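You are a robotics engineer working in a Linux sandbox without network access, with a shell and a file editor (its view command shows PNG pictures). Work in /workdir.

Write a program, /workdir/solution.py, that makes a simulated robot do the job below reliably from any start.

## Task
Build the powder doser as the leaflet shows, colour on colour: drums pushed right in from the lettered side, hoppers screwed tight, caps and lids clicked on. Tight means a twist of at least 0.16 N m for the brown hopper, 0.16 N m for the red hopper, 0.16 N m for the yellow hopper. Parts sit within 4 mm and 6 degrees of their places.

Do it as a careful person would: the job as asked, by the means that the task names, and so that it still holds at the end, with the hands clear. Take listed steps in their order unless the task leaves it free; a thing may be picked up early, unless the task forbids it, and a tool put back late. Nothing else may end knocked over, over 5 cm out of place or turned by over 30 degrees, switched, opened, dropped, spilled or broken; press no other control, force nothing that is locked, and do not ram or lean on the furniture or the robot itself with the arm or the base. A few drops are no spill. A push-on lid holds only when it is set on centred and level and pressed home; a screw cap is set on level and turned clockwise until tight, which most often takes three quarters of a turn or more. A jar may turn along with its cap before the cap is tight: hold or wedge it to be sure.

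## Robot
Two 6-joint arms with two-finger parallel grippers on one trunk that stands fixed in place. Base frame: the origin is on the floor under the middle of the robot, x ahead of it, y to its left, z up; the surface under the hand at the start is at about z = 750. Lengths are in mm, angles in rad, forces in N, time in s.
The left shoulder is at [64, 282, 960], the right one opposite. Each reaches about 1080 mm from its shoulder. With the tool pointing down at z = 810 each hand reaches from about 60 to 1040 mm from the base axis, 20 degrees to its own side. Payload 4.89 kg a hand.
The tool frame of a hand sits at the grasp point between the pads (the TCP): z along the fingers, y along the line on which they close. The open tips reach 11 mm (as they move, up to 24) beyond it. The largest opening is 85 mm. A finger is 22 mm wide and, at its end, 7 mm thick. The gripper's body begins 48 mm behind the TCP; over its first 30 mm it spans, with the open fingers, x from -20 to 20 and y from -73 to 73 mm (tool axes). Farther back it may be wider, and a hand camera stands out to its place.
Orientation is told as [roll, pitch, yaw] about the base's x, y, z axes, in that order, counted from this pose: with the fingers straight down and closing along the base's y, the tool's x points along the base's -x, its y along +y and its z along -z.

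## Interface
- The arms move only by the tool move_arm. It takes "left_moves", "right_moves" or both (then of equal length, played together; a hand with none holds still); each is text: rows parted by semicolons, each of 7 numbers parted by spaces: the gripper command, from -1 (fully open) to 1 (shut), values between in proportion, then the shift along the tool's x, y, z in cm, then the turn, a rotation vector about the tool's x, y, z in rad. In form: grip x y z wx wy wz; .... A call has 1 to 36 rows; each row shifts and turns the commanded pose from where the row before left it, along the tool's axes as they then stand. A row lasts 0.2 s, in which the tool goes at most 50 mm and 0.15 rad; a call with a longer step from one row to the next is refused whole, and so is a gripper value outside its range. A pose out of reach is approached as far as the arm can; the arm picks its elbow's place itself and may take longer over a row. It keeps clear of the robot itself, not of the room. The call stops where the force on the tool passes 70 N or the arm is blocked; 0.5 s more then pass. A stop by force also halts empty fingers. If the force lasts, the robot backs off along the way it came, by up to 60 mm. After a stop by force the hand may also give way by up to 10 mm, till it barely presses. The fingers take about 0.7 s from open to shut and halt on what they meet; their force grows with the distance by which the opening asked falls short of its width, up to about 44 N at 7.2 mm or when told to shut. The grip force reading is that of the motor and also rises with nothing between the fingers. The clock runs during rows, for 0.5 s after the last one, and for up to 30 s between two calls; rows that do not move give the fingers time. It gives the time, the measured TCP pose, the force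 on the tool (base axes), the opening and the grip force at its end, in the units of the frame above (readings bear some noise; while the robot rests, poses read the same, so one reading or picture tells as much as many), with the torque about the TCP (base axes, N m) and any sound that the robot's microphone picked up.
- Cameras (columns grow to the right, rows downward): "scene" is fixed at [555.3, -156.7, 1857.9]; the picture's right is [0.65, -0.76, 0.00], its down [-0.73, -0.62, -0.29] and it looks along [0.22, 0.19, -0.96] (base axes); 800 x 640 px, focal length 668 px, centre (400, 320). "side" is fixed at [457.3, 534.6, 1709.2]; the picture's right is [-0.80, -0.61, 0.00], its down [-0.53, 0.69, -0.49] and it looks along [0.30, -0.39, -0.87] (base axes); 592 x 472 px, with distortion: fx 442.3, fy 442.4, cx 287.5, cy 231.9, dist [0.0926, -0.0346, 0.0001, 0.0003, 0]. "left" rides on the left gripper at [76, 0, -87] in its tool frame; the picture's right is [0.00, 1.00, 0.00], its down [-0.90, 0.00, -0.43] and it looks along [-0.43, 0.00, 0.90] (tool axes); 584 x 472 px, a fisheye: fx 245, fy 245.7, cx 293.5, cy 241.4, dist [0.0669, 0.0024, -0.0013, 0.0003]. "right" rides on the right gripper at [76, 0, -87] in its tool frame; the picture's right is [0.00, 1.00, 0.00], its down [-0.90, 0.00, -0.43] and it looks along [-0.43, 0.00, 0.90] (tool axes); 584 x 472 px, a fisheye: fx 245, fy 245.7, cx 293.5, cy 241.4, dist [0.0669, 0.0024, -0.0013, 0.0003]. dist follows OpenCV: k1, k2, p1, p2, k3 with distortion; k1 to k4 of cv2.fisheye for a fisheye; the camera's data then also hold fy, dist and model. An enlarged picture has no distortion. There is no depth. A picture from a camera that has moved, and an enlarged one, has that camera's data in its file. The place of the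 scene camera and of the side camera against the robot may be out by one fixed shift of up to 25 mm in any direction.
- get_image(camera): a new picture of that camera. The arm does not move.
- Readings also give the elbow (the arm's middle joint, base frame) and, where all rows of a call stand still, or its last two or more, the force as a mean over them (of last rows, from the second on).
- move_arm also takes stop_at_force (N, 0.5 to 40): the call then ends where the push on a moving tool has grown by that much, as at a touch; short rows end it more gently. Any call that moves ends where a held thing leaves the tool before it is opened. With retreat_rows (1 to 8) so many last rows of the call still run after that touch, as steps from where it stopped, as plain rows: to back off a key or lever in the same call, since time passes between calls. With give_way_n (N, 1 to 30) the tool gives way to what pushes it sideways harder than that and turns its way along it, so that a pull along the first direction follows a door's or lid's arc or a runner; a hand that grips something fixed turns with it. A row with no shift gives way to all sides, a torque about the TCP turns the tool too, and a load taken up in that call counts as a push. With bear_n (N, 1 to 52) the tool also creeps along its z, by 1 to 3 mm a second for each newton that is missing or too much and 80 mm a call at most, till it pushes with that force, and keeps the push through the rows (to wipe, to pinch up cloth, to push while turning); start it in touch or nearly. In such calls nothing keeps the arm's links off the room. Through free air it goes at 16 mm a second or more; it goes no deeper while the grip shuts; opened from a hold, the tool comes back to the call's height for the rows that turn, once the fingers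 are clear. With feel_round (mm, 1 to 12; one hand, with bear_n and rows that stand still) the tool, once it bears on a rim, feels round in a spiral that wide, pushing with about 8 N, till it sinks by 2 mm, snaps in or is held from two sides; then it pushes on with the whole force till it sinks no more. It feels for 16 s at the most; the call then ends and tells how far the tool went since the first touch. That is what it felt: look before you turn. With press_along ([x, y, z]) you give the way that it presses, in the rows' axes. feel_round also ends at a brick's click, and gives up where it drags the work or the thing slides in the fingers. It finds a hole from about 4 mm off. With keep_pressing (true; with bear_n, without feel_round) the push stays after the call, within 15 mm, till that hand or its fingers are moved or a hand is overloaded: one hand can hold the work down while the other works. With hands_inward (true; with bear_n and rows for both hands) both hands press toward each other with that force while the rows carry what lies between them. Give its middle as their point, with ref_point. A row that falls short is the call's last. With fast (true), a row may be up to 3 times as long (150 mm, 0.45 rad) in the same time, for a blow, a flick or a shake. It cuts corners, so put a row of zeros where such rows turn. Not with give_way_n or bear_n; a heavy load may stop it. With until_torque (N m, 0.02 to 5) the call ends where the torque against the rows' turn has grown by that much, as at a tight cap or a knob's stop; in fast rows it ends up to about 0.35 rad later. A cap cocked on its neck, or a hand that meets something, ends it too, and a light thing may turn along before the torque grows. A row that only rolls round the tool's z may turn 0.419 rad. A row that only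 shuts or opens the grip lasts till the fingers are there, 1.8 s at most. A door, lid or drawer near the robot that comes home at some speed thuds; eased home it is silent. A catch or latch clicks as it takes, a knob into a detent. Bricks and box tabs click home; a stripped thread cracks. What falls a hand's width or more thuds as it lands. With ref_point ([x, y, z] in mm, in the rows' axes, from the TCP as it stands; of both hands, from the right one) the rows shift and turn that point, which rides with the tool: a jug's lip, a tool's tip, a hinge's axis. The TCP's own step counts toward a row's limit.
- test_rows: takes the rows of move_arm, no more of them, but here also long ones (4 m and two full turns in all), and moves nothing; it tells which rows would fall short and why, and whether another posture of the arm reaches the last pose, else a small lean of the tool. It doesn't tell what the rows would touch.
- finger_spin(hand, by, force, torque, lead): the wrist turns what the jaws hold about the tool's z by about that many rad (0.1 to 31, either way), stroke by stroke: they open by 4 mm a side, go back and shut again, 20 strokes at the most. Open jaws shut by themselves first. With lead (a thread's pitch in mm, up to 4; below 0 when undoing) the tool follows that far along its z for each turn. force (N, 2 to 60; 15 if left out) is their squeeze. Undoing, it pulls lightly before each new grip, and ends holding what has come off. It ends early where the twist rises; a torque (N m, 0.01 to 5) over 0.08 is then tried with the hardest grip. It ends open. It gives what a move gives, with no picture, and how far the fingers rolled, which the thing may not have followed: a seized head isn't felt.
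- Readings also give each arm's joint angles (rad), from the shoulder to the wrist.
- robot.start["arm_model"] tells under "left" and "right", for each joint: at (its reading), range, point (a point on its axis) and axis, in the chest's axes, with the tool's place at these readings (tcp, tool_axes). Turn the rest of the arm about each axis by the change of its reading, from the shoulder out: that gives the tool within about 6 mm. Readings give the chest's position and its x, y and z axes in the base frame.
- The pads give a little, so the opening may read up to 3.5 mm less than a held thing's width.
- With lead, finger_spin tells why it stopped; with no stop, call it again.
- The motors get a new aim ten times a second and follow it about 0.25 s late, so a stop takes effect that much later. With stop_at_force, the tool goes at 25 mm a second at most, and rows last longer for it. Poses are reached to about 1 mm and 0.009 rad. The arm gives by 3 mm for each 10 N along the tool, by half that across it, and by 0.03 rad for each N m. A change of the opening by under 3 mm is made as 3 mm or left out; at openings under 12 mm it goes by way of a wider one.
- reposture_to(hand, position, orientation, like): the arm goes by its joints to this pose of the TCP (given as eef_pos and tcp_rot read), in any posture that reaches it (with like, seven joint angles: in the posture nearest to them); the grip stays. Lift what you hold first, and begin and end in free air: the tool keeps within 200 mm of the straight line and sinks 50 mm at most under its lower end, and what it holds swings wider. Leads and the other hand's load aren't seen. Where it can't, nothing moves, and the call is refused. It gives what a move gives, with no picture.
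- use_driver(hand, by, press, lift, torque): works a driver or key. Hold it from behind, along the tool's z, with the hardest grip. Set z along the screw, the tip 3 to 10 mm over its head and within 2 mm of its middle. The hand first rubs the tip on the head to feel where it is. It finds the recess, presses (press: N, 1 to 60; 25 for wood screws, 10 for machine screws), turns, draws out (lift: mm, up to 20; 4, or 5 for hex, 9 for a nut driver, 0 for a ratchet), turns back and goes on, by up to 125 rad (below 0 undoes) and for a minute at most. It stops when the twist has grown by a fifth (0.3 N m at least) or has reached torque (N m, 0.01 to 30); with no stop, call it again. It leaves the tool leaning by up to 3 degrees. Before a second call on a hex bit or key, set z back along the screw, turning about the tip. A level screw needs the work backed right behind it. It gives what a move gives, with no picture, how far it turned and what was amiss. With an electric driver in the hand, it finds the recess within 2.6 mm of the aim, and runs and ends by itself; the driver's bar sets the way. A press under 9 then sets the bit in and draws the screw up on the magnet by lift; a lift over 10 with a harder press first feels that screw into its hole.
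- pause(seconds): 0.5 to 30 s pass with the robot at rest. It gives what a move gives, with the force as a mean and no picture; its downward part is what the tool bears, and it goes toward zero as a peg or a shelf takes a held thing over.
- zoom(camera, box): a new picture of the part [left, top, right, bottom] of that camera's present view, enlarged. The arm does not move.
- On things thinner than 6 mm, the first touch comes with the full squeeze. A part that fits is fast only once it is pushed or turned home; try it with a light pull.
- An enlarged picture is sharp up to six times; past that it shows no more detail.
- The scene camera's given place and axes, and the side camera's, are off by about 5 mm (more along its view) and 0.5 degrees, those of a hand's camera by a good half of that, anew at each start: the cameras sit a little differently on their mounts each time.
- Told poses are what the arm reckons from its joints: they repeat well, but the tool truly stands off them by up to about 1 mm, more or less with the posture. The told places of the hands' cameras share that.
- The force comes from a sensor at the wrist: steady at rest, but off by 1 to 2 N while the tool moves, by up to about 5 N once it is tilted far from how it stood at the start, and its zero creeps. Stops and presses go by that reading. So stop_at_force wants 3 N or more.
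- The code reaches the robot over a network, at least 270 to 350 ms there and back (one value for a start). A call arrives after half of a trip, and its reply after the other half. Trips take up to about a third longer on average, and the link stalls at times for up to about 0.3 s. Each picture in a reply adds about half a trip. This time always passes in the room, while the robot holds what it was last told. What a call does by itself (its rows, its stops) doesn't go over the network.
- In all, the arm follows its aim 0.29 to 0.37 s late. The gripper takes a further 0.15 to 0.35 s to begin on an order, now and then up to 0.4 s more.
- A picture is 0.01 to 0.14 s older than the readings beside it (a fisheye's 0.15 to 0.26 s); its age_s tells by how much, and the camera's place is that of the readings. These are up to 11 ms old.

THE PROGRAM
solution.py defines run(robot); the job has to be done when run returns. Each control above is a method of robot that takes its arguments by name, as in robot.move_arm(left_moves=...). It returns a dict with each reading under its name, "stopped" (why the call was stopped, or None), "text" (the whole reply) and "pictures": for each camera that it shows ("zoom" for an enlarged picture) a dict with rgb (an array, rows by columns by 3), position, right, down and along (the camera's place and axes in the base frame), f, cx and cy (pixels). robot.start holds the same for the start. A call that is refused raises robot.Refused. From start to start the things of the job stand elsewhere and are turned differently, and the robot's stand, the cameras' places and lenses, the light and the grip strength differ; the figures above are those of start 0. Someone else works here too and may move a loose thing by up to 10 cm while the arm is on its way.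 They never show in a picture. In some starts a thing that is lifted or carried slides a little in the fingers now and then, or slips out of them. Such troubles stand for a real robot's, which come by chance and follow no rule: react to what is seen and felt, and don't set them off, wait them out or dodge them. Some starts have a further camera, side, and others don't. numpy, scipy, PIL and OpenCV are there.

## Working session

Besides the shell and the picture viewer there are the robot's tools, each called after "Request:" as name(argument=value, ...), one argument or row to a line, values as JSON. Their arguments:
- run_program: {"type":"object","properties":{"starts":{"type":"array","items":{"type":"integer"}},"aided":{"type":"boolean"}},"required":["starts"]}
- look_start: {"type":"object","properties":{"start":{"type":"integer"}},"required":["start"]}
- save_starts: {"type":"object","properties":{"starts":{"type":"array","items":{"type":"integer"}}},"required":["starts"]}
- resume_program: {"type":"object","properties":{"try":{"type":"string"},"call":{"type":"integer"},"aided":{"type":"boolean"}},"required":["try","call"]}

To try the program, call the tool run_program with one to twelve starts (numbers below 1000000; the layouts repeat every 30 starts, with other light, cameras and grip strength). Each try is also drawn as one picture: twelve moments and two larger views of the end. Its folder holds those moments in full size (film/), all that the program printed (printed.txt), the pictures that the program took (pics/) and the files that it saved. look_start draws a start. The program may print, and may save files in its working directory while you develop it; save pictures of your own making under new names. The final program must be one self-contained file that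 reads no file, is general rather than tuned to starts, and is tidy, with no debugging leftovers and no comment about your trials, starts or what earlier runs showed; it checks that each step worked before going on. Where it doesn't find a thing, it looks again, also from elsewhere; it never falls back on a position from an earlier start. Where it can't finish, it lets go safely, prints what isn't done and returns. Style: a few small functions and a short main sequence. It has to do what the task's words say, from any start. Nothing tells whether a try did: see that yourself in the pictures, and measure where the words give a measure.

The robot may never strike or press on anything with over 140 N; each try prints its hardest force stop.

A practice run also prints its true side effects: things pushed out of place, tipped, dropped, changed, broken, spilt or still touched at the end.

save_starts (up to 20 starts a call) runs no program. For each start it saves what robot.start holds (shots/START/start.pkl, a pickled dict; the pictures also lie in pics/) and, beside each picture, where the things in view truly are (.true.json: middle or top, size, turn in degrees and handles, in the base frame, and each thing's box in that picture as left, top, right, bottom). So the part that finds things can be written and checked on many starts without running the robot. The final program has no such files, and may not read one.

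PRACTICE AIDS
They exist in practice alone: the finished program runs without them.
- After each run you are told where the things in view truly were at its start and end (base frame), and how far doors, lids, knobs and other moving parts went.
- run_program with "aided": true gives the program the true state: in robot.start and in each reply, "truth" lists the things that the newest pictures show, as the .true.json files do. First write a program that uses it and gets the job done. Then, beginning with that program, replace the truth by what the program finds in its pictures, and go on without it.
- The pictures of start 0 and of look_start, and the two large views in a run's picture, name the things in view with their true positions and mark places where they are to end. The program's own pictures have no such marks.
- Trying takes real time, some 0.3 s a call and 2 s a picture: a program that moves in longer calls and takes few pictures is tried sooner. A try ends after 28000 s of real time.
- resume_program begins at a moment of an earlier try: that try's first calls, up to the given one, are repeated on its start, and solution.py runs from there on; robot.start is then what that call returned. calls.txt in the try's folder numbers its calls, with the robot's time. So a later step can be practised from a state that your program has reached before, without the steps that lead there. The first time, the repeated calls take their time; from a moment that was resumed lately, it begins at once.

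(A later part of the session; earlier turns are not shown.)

```bash
cd /workdir; cat dev/src/10_geom.py dev/src/20_solids.py dev/src/25_parts.py
```

```text
"""Builds the powder doser.

Every part has a solid model.  The hand cameras find the parts by fitting these models to
pictures, a planner picks grasps (setting a part down on the way where it has to be turned),
and each joint is made by feel and then checked by sight.  Lengths in mm, angles in rad.
"""
from copy import copy
from functools import cache, cached_property

import cv2
import numpy as np
from scipy import ndimage
from scipy.spatial import cKDTree
from scipy.spatial.transform import Rotation

# ---------------------------------------------------------------- poses

X, Y, Z = np.eye(3)
DOWN = np.diag([-1.0, 1.0, -1.0])
inv = np.linalg.inv
norm = np.linalg.norm


def pose(p=(0, 0, 0), R=None):
    T = np.eye(4)
    T[:3, 3] = p
    if R is not None:
        T[:3, :3] = R
    return T


def shift(x=0.0, y=0.0, z=0.0):
    return pose((x, y, z))


def turn(axis, angle):
    return pose(R=Rotation.from_rotvec(np.multiply(axis, angle)).as_matrix())


def apply(T, points):
    return points @ np.swapaxes(T[..., :3, :3], -1, -2) + (T[:3, 3] if T.ndim == 2 else T[..., None, :3, 3])


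def unit(v):
    return v / np.maximum(norm(v, axis=-1, keepdims=True), 1e-9)


def rotvec(R):
    return Rotation.from_matrix(R[..., :3, :3]).as_rotvec()


def angle_between(a, b):
    return np.arccos(np.clip(np.sum(unit(a) * unit(b), -1), -1, 1))


def swing(a, b):
    """The least turn that takes direction a to direction b."""
    return turn(unit(np.cross(a, b)), angle_between(a, b))


def heading(v):
    return np.arctan2(v[..., 1], v[..., 0])


def grid(*axes):
    return np.stack(np.meshgrid(*axes, indexing="ij"), -1).reshape(-1, len(axes)).astype(float)


def spaced(low, high, step):
    """Midpoints of equal pieces of an interval, each at most `step` long."""
    n = max(1, int(np.ceil(abs(high - low) / step)))
    return low + (high - low) * (np.arange(n) + 0.5) / n


def around(n):
    return np.arange(n) * 2 * np.pi / n


# ---------------------------------------------------------------- solid models

STEP = 2.0


def line(a, b):
    a, b = np.array(a, float), np.array(b, float)
    t = spaced(0, 1, STEP / norm(b - a))
    return a + t[:, None] * (b - a), np.tile(unit(b - a), (len(t), 1))


def loop(*corners):
    return [line(a, b) for a, b in zip(corners, corners[1:] + corners[:1])]


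def circle(r, z, frame=np.eye(4)):
    a = spaced(0, 2 * np.pi, STEP / r)
    points = np.c_[r * np.cos(a), r * np.sin(a), np.full(len(a), z)]
    return apply(frame, points), np.c_[-np.sin(a), np.cos(a), 0 * a] @ frame[:3, :3].T


class Box:
    """A block centred on x, y; its upright edges may be rounded."""

    def __init__(self, size, z, at=(0, 0), rounded=0.0):
        self.half = np.array([size[0], size[1], z[1] - z[0]]) / 2
        self.mid = np.array([*at, (z[0] + z[1]) / 2])
        self.rounded = rounded

    def inside(self, p):
        d = np.abs(p - self.mid) - self.half
        corner = np.maximum(d[..., :2] + self.rounded, 0)
        return (d.max(-1) <= 0) & (np.sum(corner ** 2, -1) <= self.rounded ** 2)

    def curves(self):
        found = []
        for k in range(2 if self.rounded > 2 else 3):
            along = np.eye(3)[k] * (self.half[k] - self.rounded)
            for signs in grid([-1, 1], [-1, 1]):
                middle = self.half * np.insert(signs, k, 0)
                if k == 2:
                    middle -= np.sign(middle) * 0.3 * self.rounded
                found.append(line(self.mid + middle - along, self.mid + middle + along))
        return found

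    def skin(self):
        faces = []
        for k in range(3):
            axes = [[-h, h] if i == k else spaced(-h, h, 2 * STEP) for i, h in enumerate(self.half)]
            faces.append(grid(*axes) + self.mid)
        return np.vstack(faces)

    def limbs(self, eye):
        return []


class Lathe:
    """A body of revolution, from its closed (radius, height) profile."""

    def __init__(self, profile, frame=np.eye(4), smooth=()):
        self.profile, self.frame, self.smooth = np.array(profile, float), frame, smooth
        self.low = self.profile.min(0) * [0, 1] - [0, 1]
        self.section = np.zeros((np.ceil(self.profile.max(0) - self.low + 1) * 10).astype(int)[::-1], np.uint8)
        cv2.fillPoly(self.section, [np.rint((self.profile - self.low) * 10).astype(np.int32)], 1)
        sides = [(a, b) for a, b in zip(self.profile, np.roll(self.profile, -1, 0)) if a[0] + b[0] > 0]
        self.rings = np.vstack([np.c_[line(a, b)] for a, b in sides])

    def inside(self, p):
        p = apply(inv(self.frame), p)
        rows, columns = self.section.shape
        i = np.clip(np.rint((p[..., 2] - self.low[1]) * 10), 0, rows - 1).astype(int)
        j = np.clip(np.rint(np.hypot(p[..., 0], p[..., 1]) * 10), 0, columns - 1).astype(int)
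        return self.section[i, j] > 0

    def curves(self):
        return [circle(r, z, self.frame) for i, (r, z) in enumerate(self.profile) if r > 0 and i not in self.smooth]

    def skin(self):
        return np.vstack([circle(r, z, self.frame)[0][::2] for r, z in self.rings[::2, :2]])

    def limbs(self, eye):
        """The outline that the curved faces show to an eye at this point."""
        eye = apply(inv(self.frame), eye)
        r, z, dr, dz = self.rings[np.abs(self.rings[:, 3]) > 0.3].T
        cosine = (r - dr / dz * (z - eye[2])) / max(np.hypot(eye[0], eye[1]), 1e-6)
        r, z, dr, dz, cosine = (v[np.abs(cosine) < 0.97] for v in (r, z, dr, dz, cosine))
        found = []
        for side in (-1, 1):
            a = heading(eye) + side * np.arccos(cosine)
            c, s = np.cos(a), np.sin(a)
            out = np.c_[c * dz, s * dz, -dr]
            found.append((apply(self.frame, np.c_[r * c, r * s, z]),
                          *(v @ self.frame[:3, :3].T for v in (np.c_[dr * c, dr * s, dz], out))))
        return found


def rod(r, z, at=(0, 0)):
    return Lathe([(0, z[0]), (r, z[0]), (r, z[1]), (0, z[1])], shift(*at))


class Solid:
    """Bodies with holes cut from them; knows its surface and the edges that a camera sees."""

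    CELL = 0.5
    PROBES = unit(grid(*[[-1, -0.3, 0.3, 1]] * 3))
    OUTLOOKS = unit(np.array([p for p in grid(*[range(-3, 4)] * 3) if np.abs(p).max() == 3]))

    def __init__(self, bodies, holes=(), marks=(), glass=()):
        self.bodies, self.holes, self.glass = list(bodies), list(holes), list(glass)
        shapes = self.bodies + self.holes
        skin = np.vstack([s.skin() for s in shapes])
        on, out = self.outward(skin)
        self.skin, self.skin_out = skin[on], out[on]
        curves = [c for s in shapes for c in s.curves()] + list(marks)
        points, tangents = (np.vstack(c) for c in zip(*curves))
        on, out = self.outward(points)
        self.edges = points[on], tangents[on], out[on]
        self.curve_id = np.concatenate([np.full(len(c[0]), i) for i, c in enumerate(curves)])[on]
        self.hull = np.vstack([self.skin, self.edges[0]] + [g.skin() for g in self.glass])
        self.low, self.high = self.hull.min(0) - 1, self.hull.max(0) + 1
        self.middle, self.radius = (self.low + self.high) / 2, norm(self.high - self.low) / 2
        axes = [np.arange(a, b + self.CELL, self.CELL) for a, b in zip(self.low, self.high)]
        self.cells = np.stack([self.inside(grid([x], *axes[1:])).reshape(len(axes[1]), -1) for x in axes[0]])
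        self.outer = ~self.hides(self.skin + 0.7 * self.skin_out, self.skin + 99 * self.skin_out)

    def inside(self, p):
        return np.any([b.inside(p) for b in self.bodies], 0) & ~np.any([h.inside(p) for h in self.holes], 0)

    def outward(self, points):
        """Which points lie on the surface, and the way out from each."""
        free = ~self.inside(points[:, None] + 0.6 * self.PROBES)
        return (free.mean(1) > 0.05) & (free.mean(1) < 0.97), unit(free @ self.PROBES)

    def hides(self, points, eye):
        """Whether the solid stands between each point and the eye."""
        rays = unit(eye - points)
        with np.errstate(divide="ignore", invalid="ignore"):
            ends = np.sort([(self.low - points) / rays, (self.high - points) / rays], 0)
        enter, leave = np.maximum(np.nanmax(ends[0], 1), 0), np.nanmin(ends[1], 1)
        hidden = enter < leave
        if hidden.any():
            t = enter[hidden, None] + np.arange(0, (leave - enter)[hidden].max(), 1.0)
            path = (points[hidden] - self.low)[:, None] + t[..., None] * rays[hidden, None]
            index = np.rint(path / self.CELL).astype(int).transpose(2, 0, 1)
            hidden[hidden] = self.cells.take(np.ravel_multi_index(index, self.cells.shape, mode="clip")).any(1)
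        return hidden

    def seen_edges(self, eye, grain=1.0):
        """Points and tangents of the edges and outlines seen from the eye, one to each grain of the picture."""
        limbs = [limb for body in self.bodies + self.glass for limb in body.limbs(eye)]
        points, tangents, out = (np.vstack(v) for v in zip(*limbs, self.edges))
        rays = unit(eye - points)
        front = np.flatnonzero(np.sum(rays * out, 1) > -0.85)
        seen = front[~self.hides(points[front] + 0.7 * out[front], eye)]
        flat = rays[seen] @ np.linalg.svd([eye - self.middle])[2][1:].T * norm(eye - self.middle)
        seen = seen[np.sort(np.unique(np.floor(flat / grain) @ [1e4, 1], return_index=True)[1])]
        return points[seen], tangents[seen]

    def seen_skin(self, eye, count):
        facing = np.flatnonzero(self.outer & (np.sum(unit(eye - self.skin) * self.skin_out, 1) > 0.15))
        facing = facing[::max(1, len(facing) // count)]
        return self.skin[facing][~self.hides(self.skin[facing] + 0.7 * self.skin_out[facing], eye)]

    @cache
    def sketch(self, outlook):
        """A few edge points, their tangents and a few face points, as seen from one of the outlooks."""
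        eye = self.middle + 500 * self.OUTLOOKS[outlook]
        points, tangents = self.seen_edges(eye, 4.0)
        return [v[spaced(0, len(v), len(v) / (n - 0.5)).astype(int)]
                for v, n in ((points, 48), (tangents, 48), (self.seen_skin(eye, 40), 16))]

    def sketches(self, eyes):
        outlooks = ((eyes - self.middle) @ self.OUTLOOKS.T).argmax(1)
        return [np.array(v) for v in zip(*map(self.sketch, outlooks))]


# ---------------------------------------------------------------- the parts

QUARTER = np.pi / 2
STATIONS = {"brown": 85.0, "red": 0.0, "yellow": -85.0}
POSTS = (145.0, -145.0)
AXLE = turn(Y, QUARTER)
UPRIGHT, UPSIDE_DOWN, LYING = np.eye(4), turn(X, np.pi), turn(X, QUARTER)


class Kind:
    """A sort of part.

    rests: the ways it can lie.  twins: motions that hardly change its looks.
    sector: how far it can turn about its own z before it looks alike (0 for a round part).
    """

    def __init__(self, name, solid, rests, sector, twins=(UPRIGHT,)):
        self.name, self.solid, self.rests, self.sector = name, solid, rests, sector
        self.twins = twins

    def grounded(self, T):
        """The pose turned like T, with its middle over the origin and its lowest point at height 0."""
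        R = pose(R=T[:3, :3])
        x, y, _ = apply(R, self.solid.middle)
        return shift(-x, -y, -apply(R, self.solid.hull)[:, 2].min()) @ R

    @cached_property
    def turns(self):
        """Its rests, at headings that lie some 7 mm apart at its rim."""
        found = []
        for rest in self.rests:
            sector = self.sector if abs(rest[2, 2]) > 0.999 else 2 * np.pi
            found += [turn(Z, a) @ self.grounded(rest) for a in spaced(-sector / 2, sector / 2, 7 / self.solid.radius)]
        return np.array(found)


PLINTH = Kind("plinth", Solid(
    [Box((110, 330), (0, 16), rounded=10)],
    [rod(23.4, (6, 16), (0, y)) for y in STATIONS.values()] + [Box((36.8, 16.8), (6, 16), (0, y)) for y in POSTS]),
    [UPRIGHT], QUARTER)
BRIDGE = Kind("bridge", Solid(
    [Box((56, 324), (0, 16), rounded=5)],
    [Box((22.8, 22.8), (0, 16), (0, y)) for y in STATIONS.values()] + [rod(6.5, (0, 16), (0, y)) for y in POSTS],
    [side for y in STATIONS.values()
     for side in loop((-25.8, y - 18, 16), (-15.8, y - 18, 16), (-15.8, y + 18, 16), (-25.8, y + 18, 16))]),
    [UPRIGHT], QUARTER)
POST = Kind("upright", Solid(
    [Box((54, 16), (0, 68.5)), Box((36, 16), (-10, 0)), Lathe([(0, 68), (6, 68), (6, 94), (4.2, 96), (0, 96)])]),
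    [UPRIGHT, LYING, AXLE], np.pi)
CUP = Kind("cup", Solid([Lathe(
    [(0, 0), (20.5, 0), (22.3, 1.5), (22.3, 12), (26.7, 35.8), (24.4, 35.8), (20, 12), (18.3, 3), (0, 3)],
    smooth=(3, 6))]), [UPRIGHT, turn(X, 1.44), UPSIDE_DOWN], 0, [UPRIGHT, shift(z=36) @ UPSIDE_DOWN])
CAP = Kind("cap", Solid([Lathe(
    [(7.3, 0), (11.3, 0), (11.3, 14.2), (8.5, 17), (0, 17), (0, 13), (6.25, 13), (6.25, 1.3)])]),
    [UPRIGHT, LYING, UPSIDE_DOWN], 0, [UPRIGHT, shift(z=17) @ UPSIDE_DOWN])
HOUSING = Kind("housing", Solid(
    [Box((43.6, 43.6), (0.2, 33.8), rounded=1), Box((22, 22), (-14, 1)),
     Lathe([(0, 33), (17, 33), (17, 34), (17, 42.5), (15.5, 44), (0, 44)], smooth=(4,))],
    [Lathe([(0, 44), (13.7, 44), (13.7, 36), (4, 27), (4, 20), (0, 20)]),
     Lathe([(0, -21.8), (10.8, -21.8), (10.4, -21), (10.4, 16), (0, 16)], shift(z=17) @ AXLE, smooth=(2,))]),
    [UPRIGHT, LYING, UPSIDE_DOWN], QUARTER, [turn(Z, a) for a in around(4)])
DRUM = Kind("drum", Solid(
    [Lathe([(0, -16), (11.5, -16), (13.2, -14.2), (13.2, 0), (10, 0), (10, 35), (8.3, 36.7), (0, 36.7)], AXLE)],
    marks=loop(*[(x, side * y, np.sqrt(100 - y * y)) for x, side in ((15.7, 1), (27.7, -1)) for y in (-5, 0, 5)])),
    [turn(Y, 0.09), inv(AXLE)], 2 * np.pi, [turn(X, a) for a in around(18)])
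HOPPER = Kind("hopper", Solid(
    [Lathe([(17.5, 0), (21, 0), (21, 12), (17.5, 12)]), Lathe([(26, 41.5), (28.2, 41.5), (28.2, 77.5), (26, 77.5)])],
    glass=[Lathe([(20, 12), (28, 32), (28, 41.5), (26, 41.5), (26, 32), (18, 12)])]),
    [UPRIGHT, LYING, UPSIDE_DOWN], 0, [UPRIGHT, shift(z=119) @ UPSIDE_DOWN])
LID = Kind("lid", Solid([Lathe(
    [(0, -6), (22, -6), (24, -4), (24, 0), (28.8, 0), (28.8, 3.5), (27.5, 4.8), (9, 4.8), (9, 18.5), (7.2, 20.3),
     (0, 20.3)], smooth=(6,))]), [UPRIGHT, turn(X, np.pi - 0.64), UPSIDE_DOWN], 0)
```

```bash
cd /workdir; cat dev/src/30_arm.py dev/src/40_vision.py
```

```text
# ---------------------------------------------------------------- arms

BASE = np.array([60.0, 420.0, 960.0])
UPPER_ARM, FOREARM, WRIST_ASIDE, WRIST_OUT, HAND = 425.0, 392.0, 134.0, 100.0, 242.0
WIDEST = 85.0


def tip(gap):
    """How far the fingertips stand beyond the TCP at this opening."""
    return np.sqrt(57.5 ** 2 - (gap / 2 - 5.5) ** 2) - 32.5


def hand_boxes(gap):
    """The gripper as boxes (low corner, high corner) in the tool frame; the fingers come first."""
    y, z = gap / 2, tip(gap)
    finger = np.array([[(-11, y, z - 37.5), (11, y + 7, z)],
                       [(-7.5, y + 7, z - 38), (7.5, y + 15, z - 6.5)],
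                       [(-19.5, y, -62), (19.5, y + 18, z - 37.5)],
                       [(-15, y + 18, -62), (15, y + 33, z - 42)]])
    body = [[(-20, -42, -100), (20, 42, -48)], [(-15, -73, -95), (15, 73, -58)],
            [(-56, -38, -125), (38, 38, -82)], [(38, -16, -125), (98, 16, -82)]]
    return np.vstack([finger, np.sort(finger * [1, -1, 1], 1), body])


@cache
def hand_points(gap):
    """Points along the edges and over the ends of the gripper's boxes."""
    points = []
    for i, (low, high) in enumerate(hand_boxes(gap)):
        axes = [np.linspace(a, b, int((b - a) / (5 if i in (0, 1, 4, 5) else 14)) + 2) for a, b in zip(low, high)]
        p = grid(*axes)
        points.append(p[(p[:, 2] == high[2]) | (np.sum((p == low) | (p == high), 1) >= 2)])
    return np.vstack(points)


def aimed(yaw, lean=0.0, toward=0.0):
    """The tool pointing down, turned by `yaw`, then leant so that it points toward a heading."""
    return turn([np.sin(toward), -np.cos(toward), 0], lean) @ turn(Z, yaw) @ pose(R=DOWN)


class Posture:
    """The arm's joints for tool poses, and the strain of getting there (inf: out of reach)."""

    def __init__(self, side, tools):
        mirror = np.array([1, side, 1])
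        along, across = tools[..., :3, 2] * mirror, tools[..., :3, 0] * mirror
        wrist = tools[..., :3, 3] * mirror - BASE - HAND * along
        span = np.maximum(np.hypot(wrist[..., 0], wrist[..., 1]), WRIST_ASIDE + 1)
        swing = heading(wrist) + np.arcsin(WRIST_ASIDE / span)
        out = np.stack([np.cos(swing), np.sin(swing), 0 * swing], -1)
        aside = np.cross(Z, out)
        spindle = unit(np.cross(along, aside))
        knuckle = wrist - WRIST_OUT * spindle + WRIST_ASIDE * aside
        ahead, up = np.sum(knuckle * out, -1), knuckle[..., 2]
        cosine = (ahead ** 2 + up ** 2 - UPPER_ARM ** 2 - FOREARM ** 2) / (2 * UPPER_ARM * FOREARM)
        bend = np.arccos(np.clip(cosine, -1, 1))
        lift = np.arctan2(ahead, up) - np.arctan2(FOREARM * np.sin(bend), UPPER_ARM + FOREARM * np.cos(bend))
        elbow = UPPER_ARM * (np.sin(lift)[..., None] * out + np.cos(lift)[..., None] * Z)
        self.neutral = -spindle * mirror
        self.roll = side * np.arctan2(np.sum(np.cross(spindle, across) * along, -1), -np.sum(spindle * across, -1))
        sideways = np.abs(np.sum(along * aside, -1))
        fine = (bend > 0.22) & (bend < 2.7) & (ahead > 130) & (sideways < 0.93) & (np.abs(self.roll) < 2.95)
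        strain = 3 * np.maximum(0.6 - bend, 0) + 0.04 * self.roll ** 2 + 5 * np.maximum(sideways - 0.75, 0)
        self.strain = np.where(fine, strain, np.inf)
        links = [wrist + 105 * along, wrist + 50 * along, wrist, wrist - WRIST_OUT * spindle, knuckle]
        links += [knuckle + t * (elbow - knuckle) for t in (0.2, 0.4, 0.6, 0.8, 1.0)]
        self.links = (np.stack(links, -2) + BASE) * mirror
        self.radii = np.array([42, 45, 60, 60, 62, 48, 48, 48, 48, 70])


class Arm:
    """One arm with its gripper and camera; remembers the latest readings."""

    def __init__(self, robot, name):
        self.robot, self.name, self.side = robot, name, 1 if name == "left" else -1
        self.read(robot.start)
        self.opening = WIDEST
        self.lens = robot.start["pictures"][name]
        self.camera = Camera(inv(self.pose) @ camera_pose(self.lens))

    def read(self, reply):
        told = {key[len(self.name) + 1:]: value for key, value in reply.items() if key.startswith(self.name + "_")}
        self.pose = pose(told["eef_pos"], Rotation.from_euler("xyz", told["tcp_rot"]).as_matrix() @ DOWN)
        self.force, self.torque = np.array(told["wrist_force"]), np.array(told["wrist_torque"])
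        self.gap, self.stopped, self.text = told["finger_gap"], reply["stopped"], reply["text"]

    def posture(self, tools):
        return Posture(self.side, tools)

    def play(self, steps, **options):
        """Plays steps, each a pose relative to the one before; false if the robot stopped early."""
        grip = 1 - 2 * self.opening / WIDEST
        rows = [" ".join(f"{v:.5f}" for v in (grip, *step[:3, 3] / 10, *rotvec(step))) for step in steps]
        for first in range(0, len(rows), 36):
            self.read(self.robot.move_arm(**{self.name + "_moves": ";".join(rows[first:first + 36])}, **options))
            if self.stopped:
                return False
        return True

    def between(self, a, b, fractions):
        """Poses on the straight way from a to b, with the wrist rolling within its range."""
        t = np.asarray(fractions)[:, None]
        way = np.tile(np.eye(4), (len(t), 1, 1))
        way[:, :3, 3] = a[:3, 3] * (1 - t) + b[:3, 3] * t
        way[:, :3, 2] = along = unit(a[:3, 2] * (1 - t) + b[:3, 2] * t)
        roll = self.posture(a).roll * (1 - t) + self.posture(b).roll * t
        way[:, :3, 0] = Rotation.from_rotvec(-along * roll).apply(self.posture(way).neutral)
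        way[:, :3, 1] = np.cross(along, way[:, :3, 0])
        return way

    def move(self, *goals, step=45.0, **options):
        """Goes through the goals in straight lines, by at most `step` a row, and eases to a halt."""
        way = [self.pose]
        for goal in goals:
            fine = [way[-1], *self.between(way[-1], goal, np.linspace(0, 1, 21)[1:])]
            hops = inv(fine[:-1]) @ fine[1:]
            rows = 20 * max(norm(hops[:, :3, 3], axis=1).max() / step, norm(rotvec(hops), axis=1).max() / 0.14)
            count = max(1, int(np.ceil(rows)))
            ticks = np.arange(1.0, count + 1)
            if goal is goals[-1] and rows * step > 12 and step > 6:
                ticks = np.r_[ticks[:-1], count - 0.25, count - 0.04, count]
            way += list(self.between(way[-1], goal, ticks / count))
        return self.play(inv(way[:-1]) @ way[1:], **options)

    def settle(self, goal):
        """Goes to a nearby goal and takes up what error is left."""
        for _ in range(3):
            error = inv(self.pose) @ goal
            if norm(error[:3, 3]) < 0.35 and norm(rotvec(error)) < 0.005:
                break
            if not self.move(goal, step=15):
                break

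    def jaws(self, opening):
        self.opening = float(np.clip(opening, 0, WIDEST))
        return self.play([np.eye(4)] * 2)

    def snap(self, points):
        """An enlarged picture from the hand camera that takes in these points."""
        p = apply(inv(self.pose @ self.camera.mount), points)
        slopes = np.clip(p[:, :2] / np.maximum(p[:, 2:], 1), -1.4, 1.4)
        middle, half = (slopes.max(0) + slopes.min(0)) / 2, max(np.ptp(slopes, axis=0).max() / 2, 0.2)
        rim = middle + half * np.array([(-1, -1), (-1, 1), (1, -1), (1, 1)])
        off = norm(rim, axis=1, keepdims=True)
        angle = np.arctan(off)
        bent = angle * np.polyval([*self.lens["dist"][::-1], 1], angle ** 2)
        pixels = rim / off * bent * self.lens["f"] + [self.lens["cx"], self.lens["cy"]]
        box = np.clip([*pixels.min(0), *pixels.max(0)], 0, self.lens["rgb"].shape[1::-1] * 2)
        picture = self.robot.zoom(camera=self.name, box=[int(round(v)) for v in box])["pictures"]["zoom"]
        return View(picture, self.camera, self.gap)


# ---------------------------------------------------------------- seeing


TABLE = 750.0
PLAN_HEIGHT, PLAN_CELL, SLANTS = TABLE + 20, 2.0, 8
# Middle and spread of log(red / green), log(green / blue) and log(brightness), with white at 0.
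PAINTS = {"slate": ((0.0, 0.0, -0.8), (0.1, 0.1, 0.35)), "beech": ((0.25, 0.38, -0.25), (0.08, 0.12, 0.45)),
          "white": ((0.02, 0.04, -0.1), (0.08, 0.1, 0.6)), "black": ((0.03, 0.03, -1.4), (0.13, 0.15, 0.4)),
          "brown": ((0.43, 0.3, -0.8), (0.14, 0.15, 0.5)), "red": ((1.0, 0.14, -0.4), (0.28, 0.16, 0.7)),
          "yellow": ((0.17, 1.15, -0.2), (0.13, 0.38, 0.7))}


def likeness(colours, paint):
    """How well colours agree with a paint, from 0 to 1."""
    r, g, b = np.moveaxis(np.log(colours + 0.02), -1, 0)
    tones = r - g, g - b, np.maximum(r, np.maximum(g, b))
    return np.exp(-0.5 * sum(((tone - middle) / spread) ** 2 for tone, middle, spread in zip(tones, *PAINTS[paint])))


def camera_pose(picture):
    axes = np.c_[picture["right"], picture["down"], picture["along"]]
    return pose(picture["position"], Rotation.from_matrix(axes).as_matrix())


def sample(image, pixels):
    if not len(pixels):
        return np.zeros(pixels.shape[:-1] + image.shape[2:], np.float32)
    maps = pixels.reshape(len(pixels), -1, 2).astype(np.float32)
    found = cv2.remap(image, maps, None, cv2.INTER_LINEAR, borderMode=cv2.BORDER_CONSTANT)
    return found.reshape(pixels.shape[:-1] + image.shape[2:]).astype(np.float32)


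class Camera:
    """A hand camera: its place on the gripper as told, the correction found for that, its colour cast."""

    def __init__(self, told):
        self.told, self.fix, self.cast = told, np.eye(4), np.ones(3)

    @property
    def mount(self):
        return self.told @ self.fix


class View:
    """A picture from a hand camera, with the gripper masked out."""

    def __init__(self, picture, camera, gap):
        self.camera, self.told = camera, camera_pose(picture)
        self.f, self.centre = picture["f"], np.array([picture["cx"], picture["cy"]]) - 0.5
        self.image = cv2.GaussianBlur(picture["rgb"].astype(np.uint16) * 256, (0, 0), 0.8)
        self.free = np.zeros(self.image.shape[:2], np.uint8)
        self.free[3:-3, 3:-3] = 1
        tool = self.told @ inv(camera.told)
        for low, high in hand_boxes(gap)[:9]:
            self.blank(apply(tool, grid(*np.c_[low - 1.5, high + 1.5])))
        self.white = np.percentile(self.image[::6, ::6].max(-1), 85)
        self.screens = []

    def blank(self, points):
        """Leaves out the part of the picture that these points span."""
        cv2.fillConvexPoly(self.free, cv2.convexHull(self.project(points).clip(-9999, 9999).astype(np.int32)), 0)

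    def behind(self, screens):
        """The same view, knowing of solids that may stand in the way."""
        view = copy(self)
        view.screens = screens
        return view

    @property
    def pose(self):
        return self.told @ self.camera.fix

    @property
    def eye(self):
        return self.pose[:3, 3]

    def project(self, points):
        p = apply(inv(self.pose), points)
        return self.f * p[..., :2] / np.maximum(p[..., 2:], 1) + self.centre

    def sees(self, points):
        seen = sample(self.free, self.project(points)) > 0
        for solid, T in self.screens:
            seen[seen] = ~solid.hides(apply(inv(T), points[seen]), apply(inv(T), self.eye))
        return seen

    def colours(self, points):
        """Colours at points, with white at about 1."""
        return sample(self.image, self.project(points)) / (self.white * self.camera.cast).astype(np.float32)

    def flatten(self, points):
        """Where the rays through points meet the level plane of the plan."""
        eye = self.eye
        return eye[:2] + (points[..., :2] - eye[:2]) * (eye[2] - PLAN_HEIGHT) / (eye[2] - points[..., 2:])

    def level(self, image, corner, cell, shape, height):
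        """The image as it would lie on a level plane; rows go along x."""
        K = np.array([[self.f, 0, self.centre[0]], [0, self.f, self.centre[1]], [0, 0, 1]])
        plane = np.array([[0, cell, corner[0]], [cell, 0, corner[1]], [0, 0, height], [0, 0, 1]])
        return cv2.warpPerspective(image, K @ inv(self.pose)[:3] @ plane, tuple(map(int, shape[::-1])),
                                   flags=cv2.INTER_LINEAR | cv2.WARP_INVERSE_MAP)

    @cached_property
    def plan(self):
        """The picture laid flat, as maps of edges by their slant and of paints; and the maps' corner."""
        rays = np.c_[(grid(*[(0, len(self.free))] * 2) - self.centre) / self.f, np.ones(4)] @ self.pose[:3, :3].T
        rays[:, 2] = np.minimum(rays[:, 2], -0.6 * norm(rays[:, :2], axis=1))
        ground = self.flatten(self.eye + rays)
        where = ground.min(0), PLAN_CELL / 2, np.ceil(np.ptp(ground, axis=0) / PLAN_CELL) * 2, PLAN_HEIGHT
        blur = 0.4 * self.f / (self.eye[2] - PLAN_HEIGHT)
        image = cv2.GaussianBlur(self.image, (0, 0), blur) if blur > 0.8 else self.image
        colours = self.level(image, *where) / (self.white * self.camera.cast).astype(np.float32)
        free = cv2.erode(self.level(self.free, *where), np.ones((5, 5)), borderValue=0)
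        logs = np.log(colours + 0.15)
        gx, gy = (cv2.Sobel(logs, -1, *order, scale=1 / 8) for order in ((0, 1), (1, 0)))
        xx, yy, xy = (np.einsum("ijk,ijk->ij", a, b) for a, b in ((gx, gx), (gy, gy), (gx, gy)))
        sharp = np.maximum(xx + yy - cv2.blur(xx + yy, (5, 5)), 0)
        strength = free * sharp / (sharp + 0.025 ** 2)
        slant = np.arctan2(-2 * xy, yy - xx + 1e-12)
        maps = [2 * cv2.GaussianBlur(strength * (np.cos(slant - a) + 0.3 * np.cos(2 * (slant - a))), (0, 0), 2.0)
                [::2, ::2] for a in around(SLANTS).astype(np.float32)]
        maps += [free[::2, ::2] * likeness(colours[::2, ::2], paint) for paint in PAINTS]
        return np.pad((np.clip(maps, -1, 1) * 100).astype(np.int8), [(0, 0), (1, 1), (1, 1)]), where[0] - PLAN_CELL

    def hints(self, paint, point, radius):
        """Whether there is some of a paint, and something with edges, round a point."""
        maps, corner = self.plan
        (i, j), (k, l) = ((self.flatten(point) - corner + [[-radius], [radius]]) / PLAN_CELL).clip(0).astype(int)
        window = maps[:, i:k, j:l]
        return min(np.sum(window[SLANTS + list(PAINTS).index(paint)] > 50), np.sum(window[:SLANTS] > 35) / 3) > 20

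    def match(self, solid, paint, turns, spots):
        """How well the solid suits the picture at each spot (rows) in each turn (columns)."""
        maps, corner = self.plan
        middle = spots.mean(0)
        placed = pose(middle) @ turns
        points, tangents, faces = solid.sketches(apply(inv(placed), self.eye[None])[:, 0])
        edges = self.flatten(apply(placed, points))
        slants = np.rint(heading(self.flatten(apply(placed, points + tangents)) - edges) * SLANTS / np.pi) % SLANTS
        layers = np.c_[slants, np.full(faces.shape[:2], SLANTS + list(PAINTS).index(paint))].astype(int)
        cells = np.rint((np.hstack([edges, self.flatten(apply(placed, faces))]) - corner) / PLAN_CELL).astype(int)
        steps = np.rint((self.flatten(spots + placed[0, :3, :3] @ solid.middle + turns[0, :3, 3])
                         - self.flatten(apply(placed[0], solid.middle))) / PLAN_CELL).astype(int)
        low, high = cells.min((0, 1)) + steps.min(0), cells.max((0, 1)) + steps.max(0) + 1
        rows, columns = (np.arange(a, b).clip(0, n - 1) for a, b, n in zip(low, high, maps.shape[1:]))
        window = maps[:, rows[:, None], columns]
        strides = np.array([len(columns), 1])
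        index = (layers * window[0].size + (cells - low) @ strides)[..., None] + steps @ strides
        values = window.ravel().take(index)
        return values[:, :48].sum(1, dtype=np.int16).T / 4800, values[:, 48:].sum(1, dtype=np.int16).T / 1600

    def edges_near(self, points, tangents, reach):
        """For each model edge point: the way across it, how far that way a pictured edge lies, its strength."""
        rays = points - self.eye
        across = unit(np.cross(rays, tangents))
        pixel = np.median(rays @ self.pose[:3, 2]) / self.f
        width = max(reach, 2 * pixel)
        step = max(pixel / 2, width / 16)
        offsets = step * np.arange(-int(width / step) - 2, int(width / step) + 3)
        middle = self.project(points)
        sideways, along = ((self.project(points + 0.1 * v) - middle) * 10 for v in (across, tangents))
        strip = middle[:, None] + offsets[:, None] * sideways[:, None]
        colours = sum(sample(self.image, strip + k * 2 * unit(along)[:, None]) for k in (-1, 0, 1)) / (3 * self.white)
        slope = norm(colours[:, 2:] - colours[:, :-2], axis=-1) / (colours[:, 1:-1].mean(-1) + 0.15)
        before, here, after = slope[:, :-2], slope[:, 1:-1], slope[:, 2:]
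        strength = ((here > before) & (here >= after)) * here ** 2 / (here ** 2 + 0.04 ** 2)
        best = np.arange(len(points)), (strength * np.exp(-1.4 * (offsets[2:-2] / width) ** 2)).argmax(1)
        fraction = (before - after)[best] / np.minimum(2 * (before - 2 * here + after)[best], -1e-6)
        seen = (sample(self.free, strip[:, [0, -1]]) > 0).all(1)
        return across, offsets[2:-2][best[1]] + step * fraction.clip(-1, 1), strength[best] * seen, width


def outline(solid, T, view):
    """The solid's edges that the view can see, in the solid's own frame."""
    eye = apply(inv(T), view.eye)
    points, tangents = solid.seen_edges(eye, 3 * norm(eye - solid.middle) / view.f)
    seen = view.sees(apply(T, points + 1.5 * unit(eye - points))) & (angle_between(tangents, points - eye) > 0.2)
    return points[seen], tangents[seen]


def misfit(solid, T, view, edges, reach):
    """Weighted offsets of pictured edges from the model's, with the points and ways that they act along."""
    points = apply(T, edges[0])
    across, offset, strength, width = view.edges_near(points, edges[1] @ T[:3, :3].T, reach)
    weight = np.sqrt(strength / (1 + (2.5 * offset / width) ** 2))
    return points, across * weight[:, None], offset * weight


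def nudge(twist, about):
    """The motion by a shift and a turn (in mm at 30 mm from the point `about`)."""
    return pose(about + twist[:3]) @ turn(twist[3:], 1 / 30) @ pose(-about)


def levers(points, ways, about):
    return np.c_[ways, np.cross(points - about, ways) / 30]


def fit(solid, guess, views, reaches=(3, 2, 1.2, 0.7), stiffness=np.eye(6) * 0.1):
    """Moves a solid from a guess until its edges lie on those in the pictures."""
    T, moved = guess, np.zeros(6)
    for reach in reaches:
        outlines = [(view, outline(solid, T, view)) for view in views]
        for _ in range(2):
            middle = apply(T, solid.middle)
            H, b = stiffness + np.eye(6), -stiffness @ moved
            for points, ways, offsets in (misfit(solid, T, v, e, reach) for v, e in outlines if len(e[0]) > 5):
                J = levers(points, ways, middle)
                H, b = H + J.T @ J, b + J.T @ offsets
            twist = np.linalg.solve(H, b)
            T, moved = nudge(twist, middle) @ T, moved + twist
    return T


def support(solid, T, views):
    """How well the pictures bear out each of the solid's visible edge points, from 0 to 1."""
    shares = [np.zeros(10)]
    for view in views:
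        points, tangents = outline(solid, T, view)
        if len(points) > 5:
            _, offset, strength, width = view.edges_near(apply(T, points), tangents @ T[:3, :3].T, 1.2)
            shares.append(strength * np.exp(-(2 * offset / width) ** 2))
    return np.concatenate(shares)


def calibrate(camera, solid, T, views):
    """Finds the camera's true place on its gripper from views of one solid; returns the solid's pose."""
    for reach in (5, 4, 3, 2, 1.2, 0.7, 0.5):
        outlines = [(view, outline(solid, T, view)) for view in views]
        for _ in range(3):
            middle = apply(T, solid.middle)
            H, b = np.eye(12), np.zeros(12)
            for view, edges in outlines:
                points, ways, offsets = misfit(solid, T, view, edges, reach)
                own = levers(apply(inv(view.pose), points), ways @ view.pose[:3, :3], 0)
                J = np.c_[levers(points, ways, middle), -own]
                H, b = H + J.T @ J, b + J.T @ offsets
            twist = np.linalg.solve(H, b)
            T, camera.fix = nudge(twist[:6], middle) @ T, camera.fix @ nudge(twist[6:], np.zeros(3))
    return T


def best_views(views, point, solid, count):
    """The views that would best show a solid at a point: all of it, large, and from above."""
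    ball = point + min(0.7 * solid.radius, 60) * np.vstack([np.eye(3), -np.eye(3), np.zeros(3)])
    rated = [(v.sees(ball).mean() ** 3 * v.f * (v.eye - point)[2] / norm(v.eye - point) ** 2, v) for v in views]
    rated.sort(key=lambda pair: -pair[0])
    return [view for rating, view in rated[:count] if rating > 0.25 * rated[0][0]]


def painted(solid, paint, T, views):
    """The share of the solid's visible faces that show its paint."""
    shares = [np.zeros(3)]
    for view in views:
        points = apply(T, solid.seen_skin(apply(inv(T), view.eye), 80))
        shares.append(likeness(view.colours(points), paint)[view.sees(points)])
    return np.concatenate(shares).mean()


TILTS = np.array([turn([np.cos(a), np.sin(a), 0], 0.28) for a in around(8)])


def best_match(solid, paint, turns, spots, views):
    edges, faces = np.mean([view.match(solid, paint, turns, spots) for view in views], 0)
    scores = (edges + 0.03) * (faces + 0.1)
    spot, k = np.unravel_index(scores.argmax(), scores.shape)
    return scores[spot, k], pose(spots[spot]) @ turns[k]


def rate(solid, paint, T, views):
    return support(solid, T, views).mean() * np.sqrt(painted(solid, paint, T, views))


def merit(solid, paint, T, views):
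    """Like the rating, but it gains by explaining more of the pictures."""
    shares = support(solid, T, views)
    return shares.sum() * np.sqrt(painted(solid, paint, T, views) / len(shares))


def rematch(solid, paint, guess, views):
    """The best match near a rough pose."""
    middle = apply(guess, solid.middle)
    spots = middle + grid(*[range(-6, 7, 2)] * 2, range(-9, 10, 3))
    turns = [turn(Z, k * 3 / solid.radius) @ pose(-middle) @ guess for k in (-1, 0, 1)]
    return best_match(solid, paint, np.array(turns), spots, views)


def polish(kind, paint, guess, views, rounds=3):
    """The best pose near a guess and its rating; tries the part's twins, tilts and other heights too."""
    solid = kind.solid

    def likeliest(starts, count):
        return [T for _, T in sorted((rematch(solid, paint, T, views) for T in starts), key=lambda m: -m[0])[:count]]

    def best_fit(starts):
        fits = [fit(solid, T, views, (3, 1.5, 0.8)) for T in starts]
        return max(((merit(solid, paint, T, views), T) for T in fits), key=lambda pair: pair[0])

    best, T = best_fit([guess] + likeliest([guess @ twin for twin in kind.twins], 1))
    for _ in range(rounds):
        middle = pose(apply(T, solid.middle))
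        level = min(kind.turns, key=lambda rest: norm(rest[2, :3] - T[2, :3]))
        starts = [shift(z=dz) @ middle @ swing(T[:3, :3] @ level[2, :3], Z) @ inv(middle) @ T
                  for dz in (-5, 5)]
        starts += likeliest([T @ twin for twin in kind.twins[1:]], 2)
        if solid.radius < 70:
            starts += likeliest([middle @ tilt @ inv(middle) @ U for tilt in TILTS for U in [T] + starts[2:3]], 3)
        score, found = best_fit(starts)
        if score > best:
            T = found
        if score < 1.03 * best:
            break
        best = score
    return rate(solid, paint, T, views), T


def leading(solid, rated, count):
    """The best of some rated poses that lie apart."""
    kept = []
    for rating, T in sorted(rated, key=lambda pair: -pair[0]):
        if len(kept) < count and all(norm(apply(T - U, solid.middle)) > 12 for _, U in kept):
            kept.append((rating, T))
    return kept


def sightings(kind, paint, views, low, high, count):
    """Rated poses at which the views show such a part within a rectangle of the table, best first."""
    solid = kind.solid
    tile = grid(*[spaced(-24, 24, 4)] * 2, (-20, -9))
    rough = []
    for middle in grid(spaced(low[0], high[0], 48), spaced(low[1], high[1], 48), [PLAN_HEIGHT]):
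        near = best_views(views, middle, solid, 4)
        if near and np.mean([view.hints(paint, middle, 20 + solid.radius / 2) for view in near]) >= 0.5:
            rough.append(best_match(solid, paint, kind.turns, tile + middle, near))
    finer = [rematch(solid, paint, T, best_views(views, apply(T, solid.middle), solid, 4))
             for _, T in leading(solid, rough, 6 * count)]
    found = leading(solid, finer, 3 * count)
    for rounds, keep in ((0, count + 1), (3, count + 1)):
        found = leading(solid, [polish(kind, paint, T, best_views(views, apply(T, solid.middle), solid, 4), rounds)
                                for _, T in found], keep)
    if DEBUG: DEBUG[:]=[leading(solid, rough, 99),leading(solid, finer, 99)]
    return found


DEBUG=[1]
```

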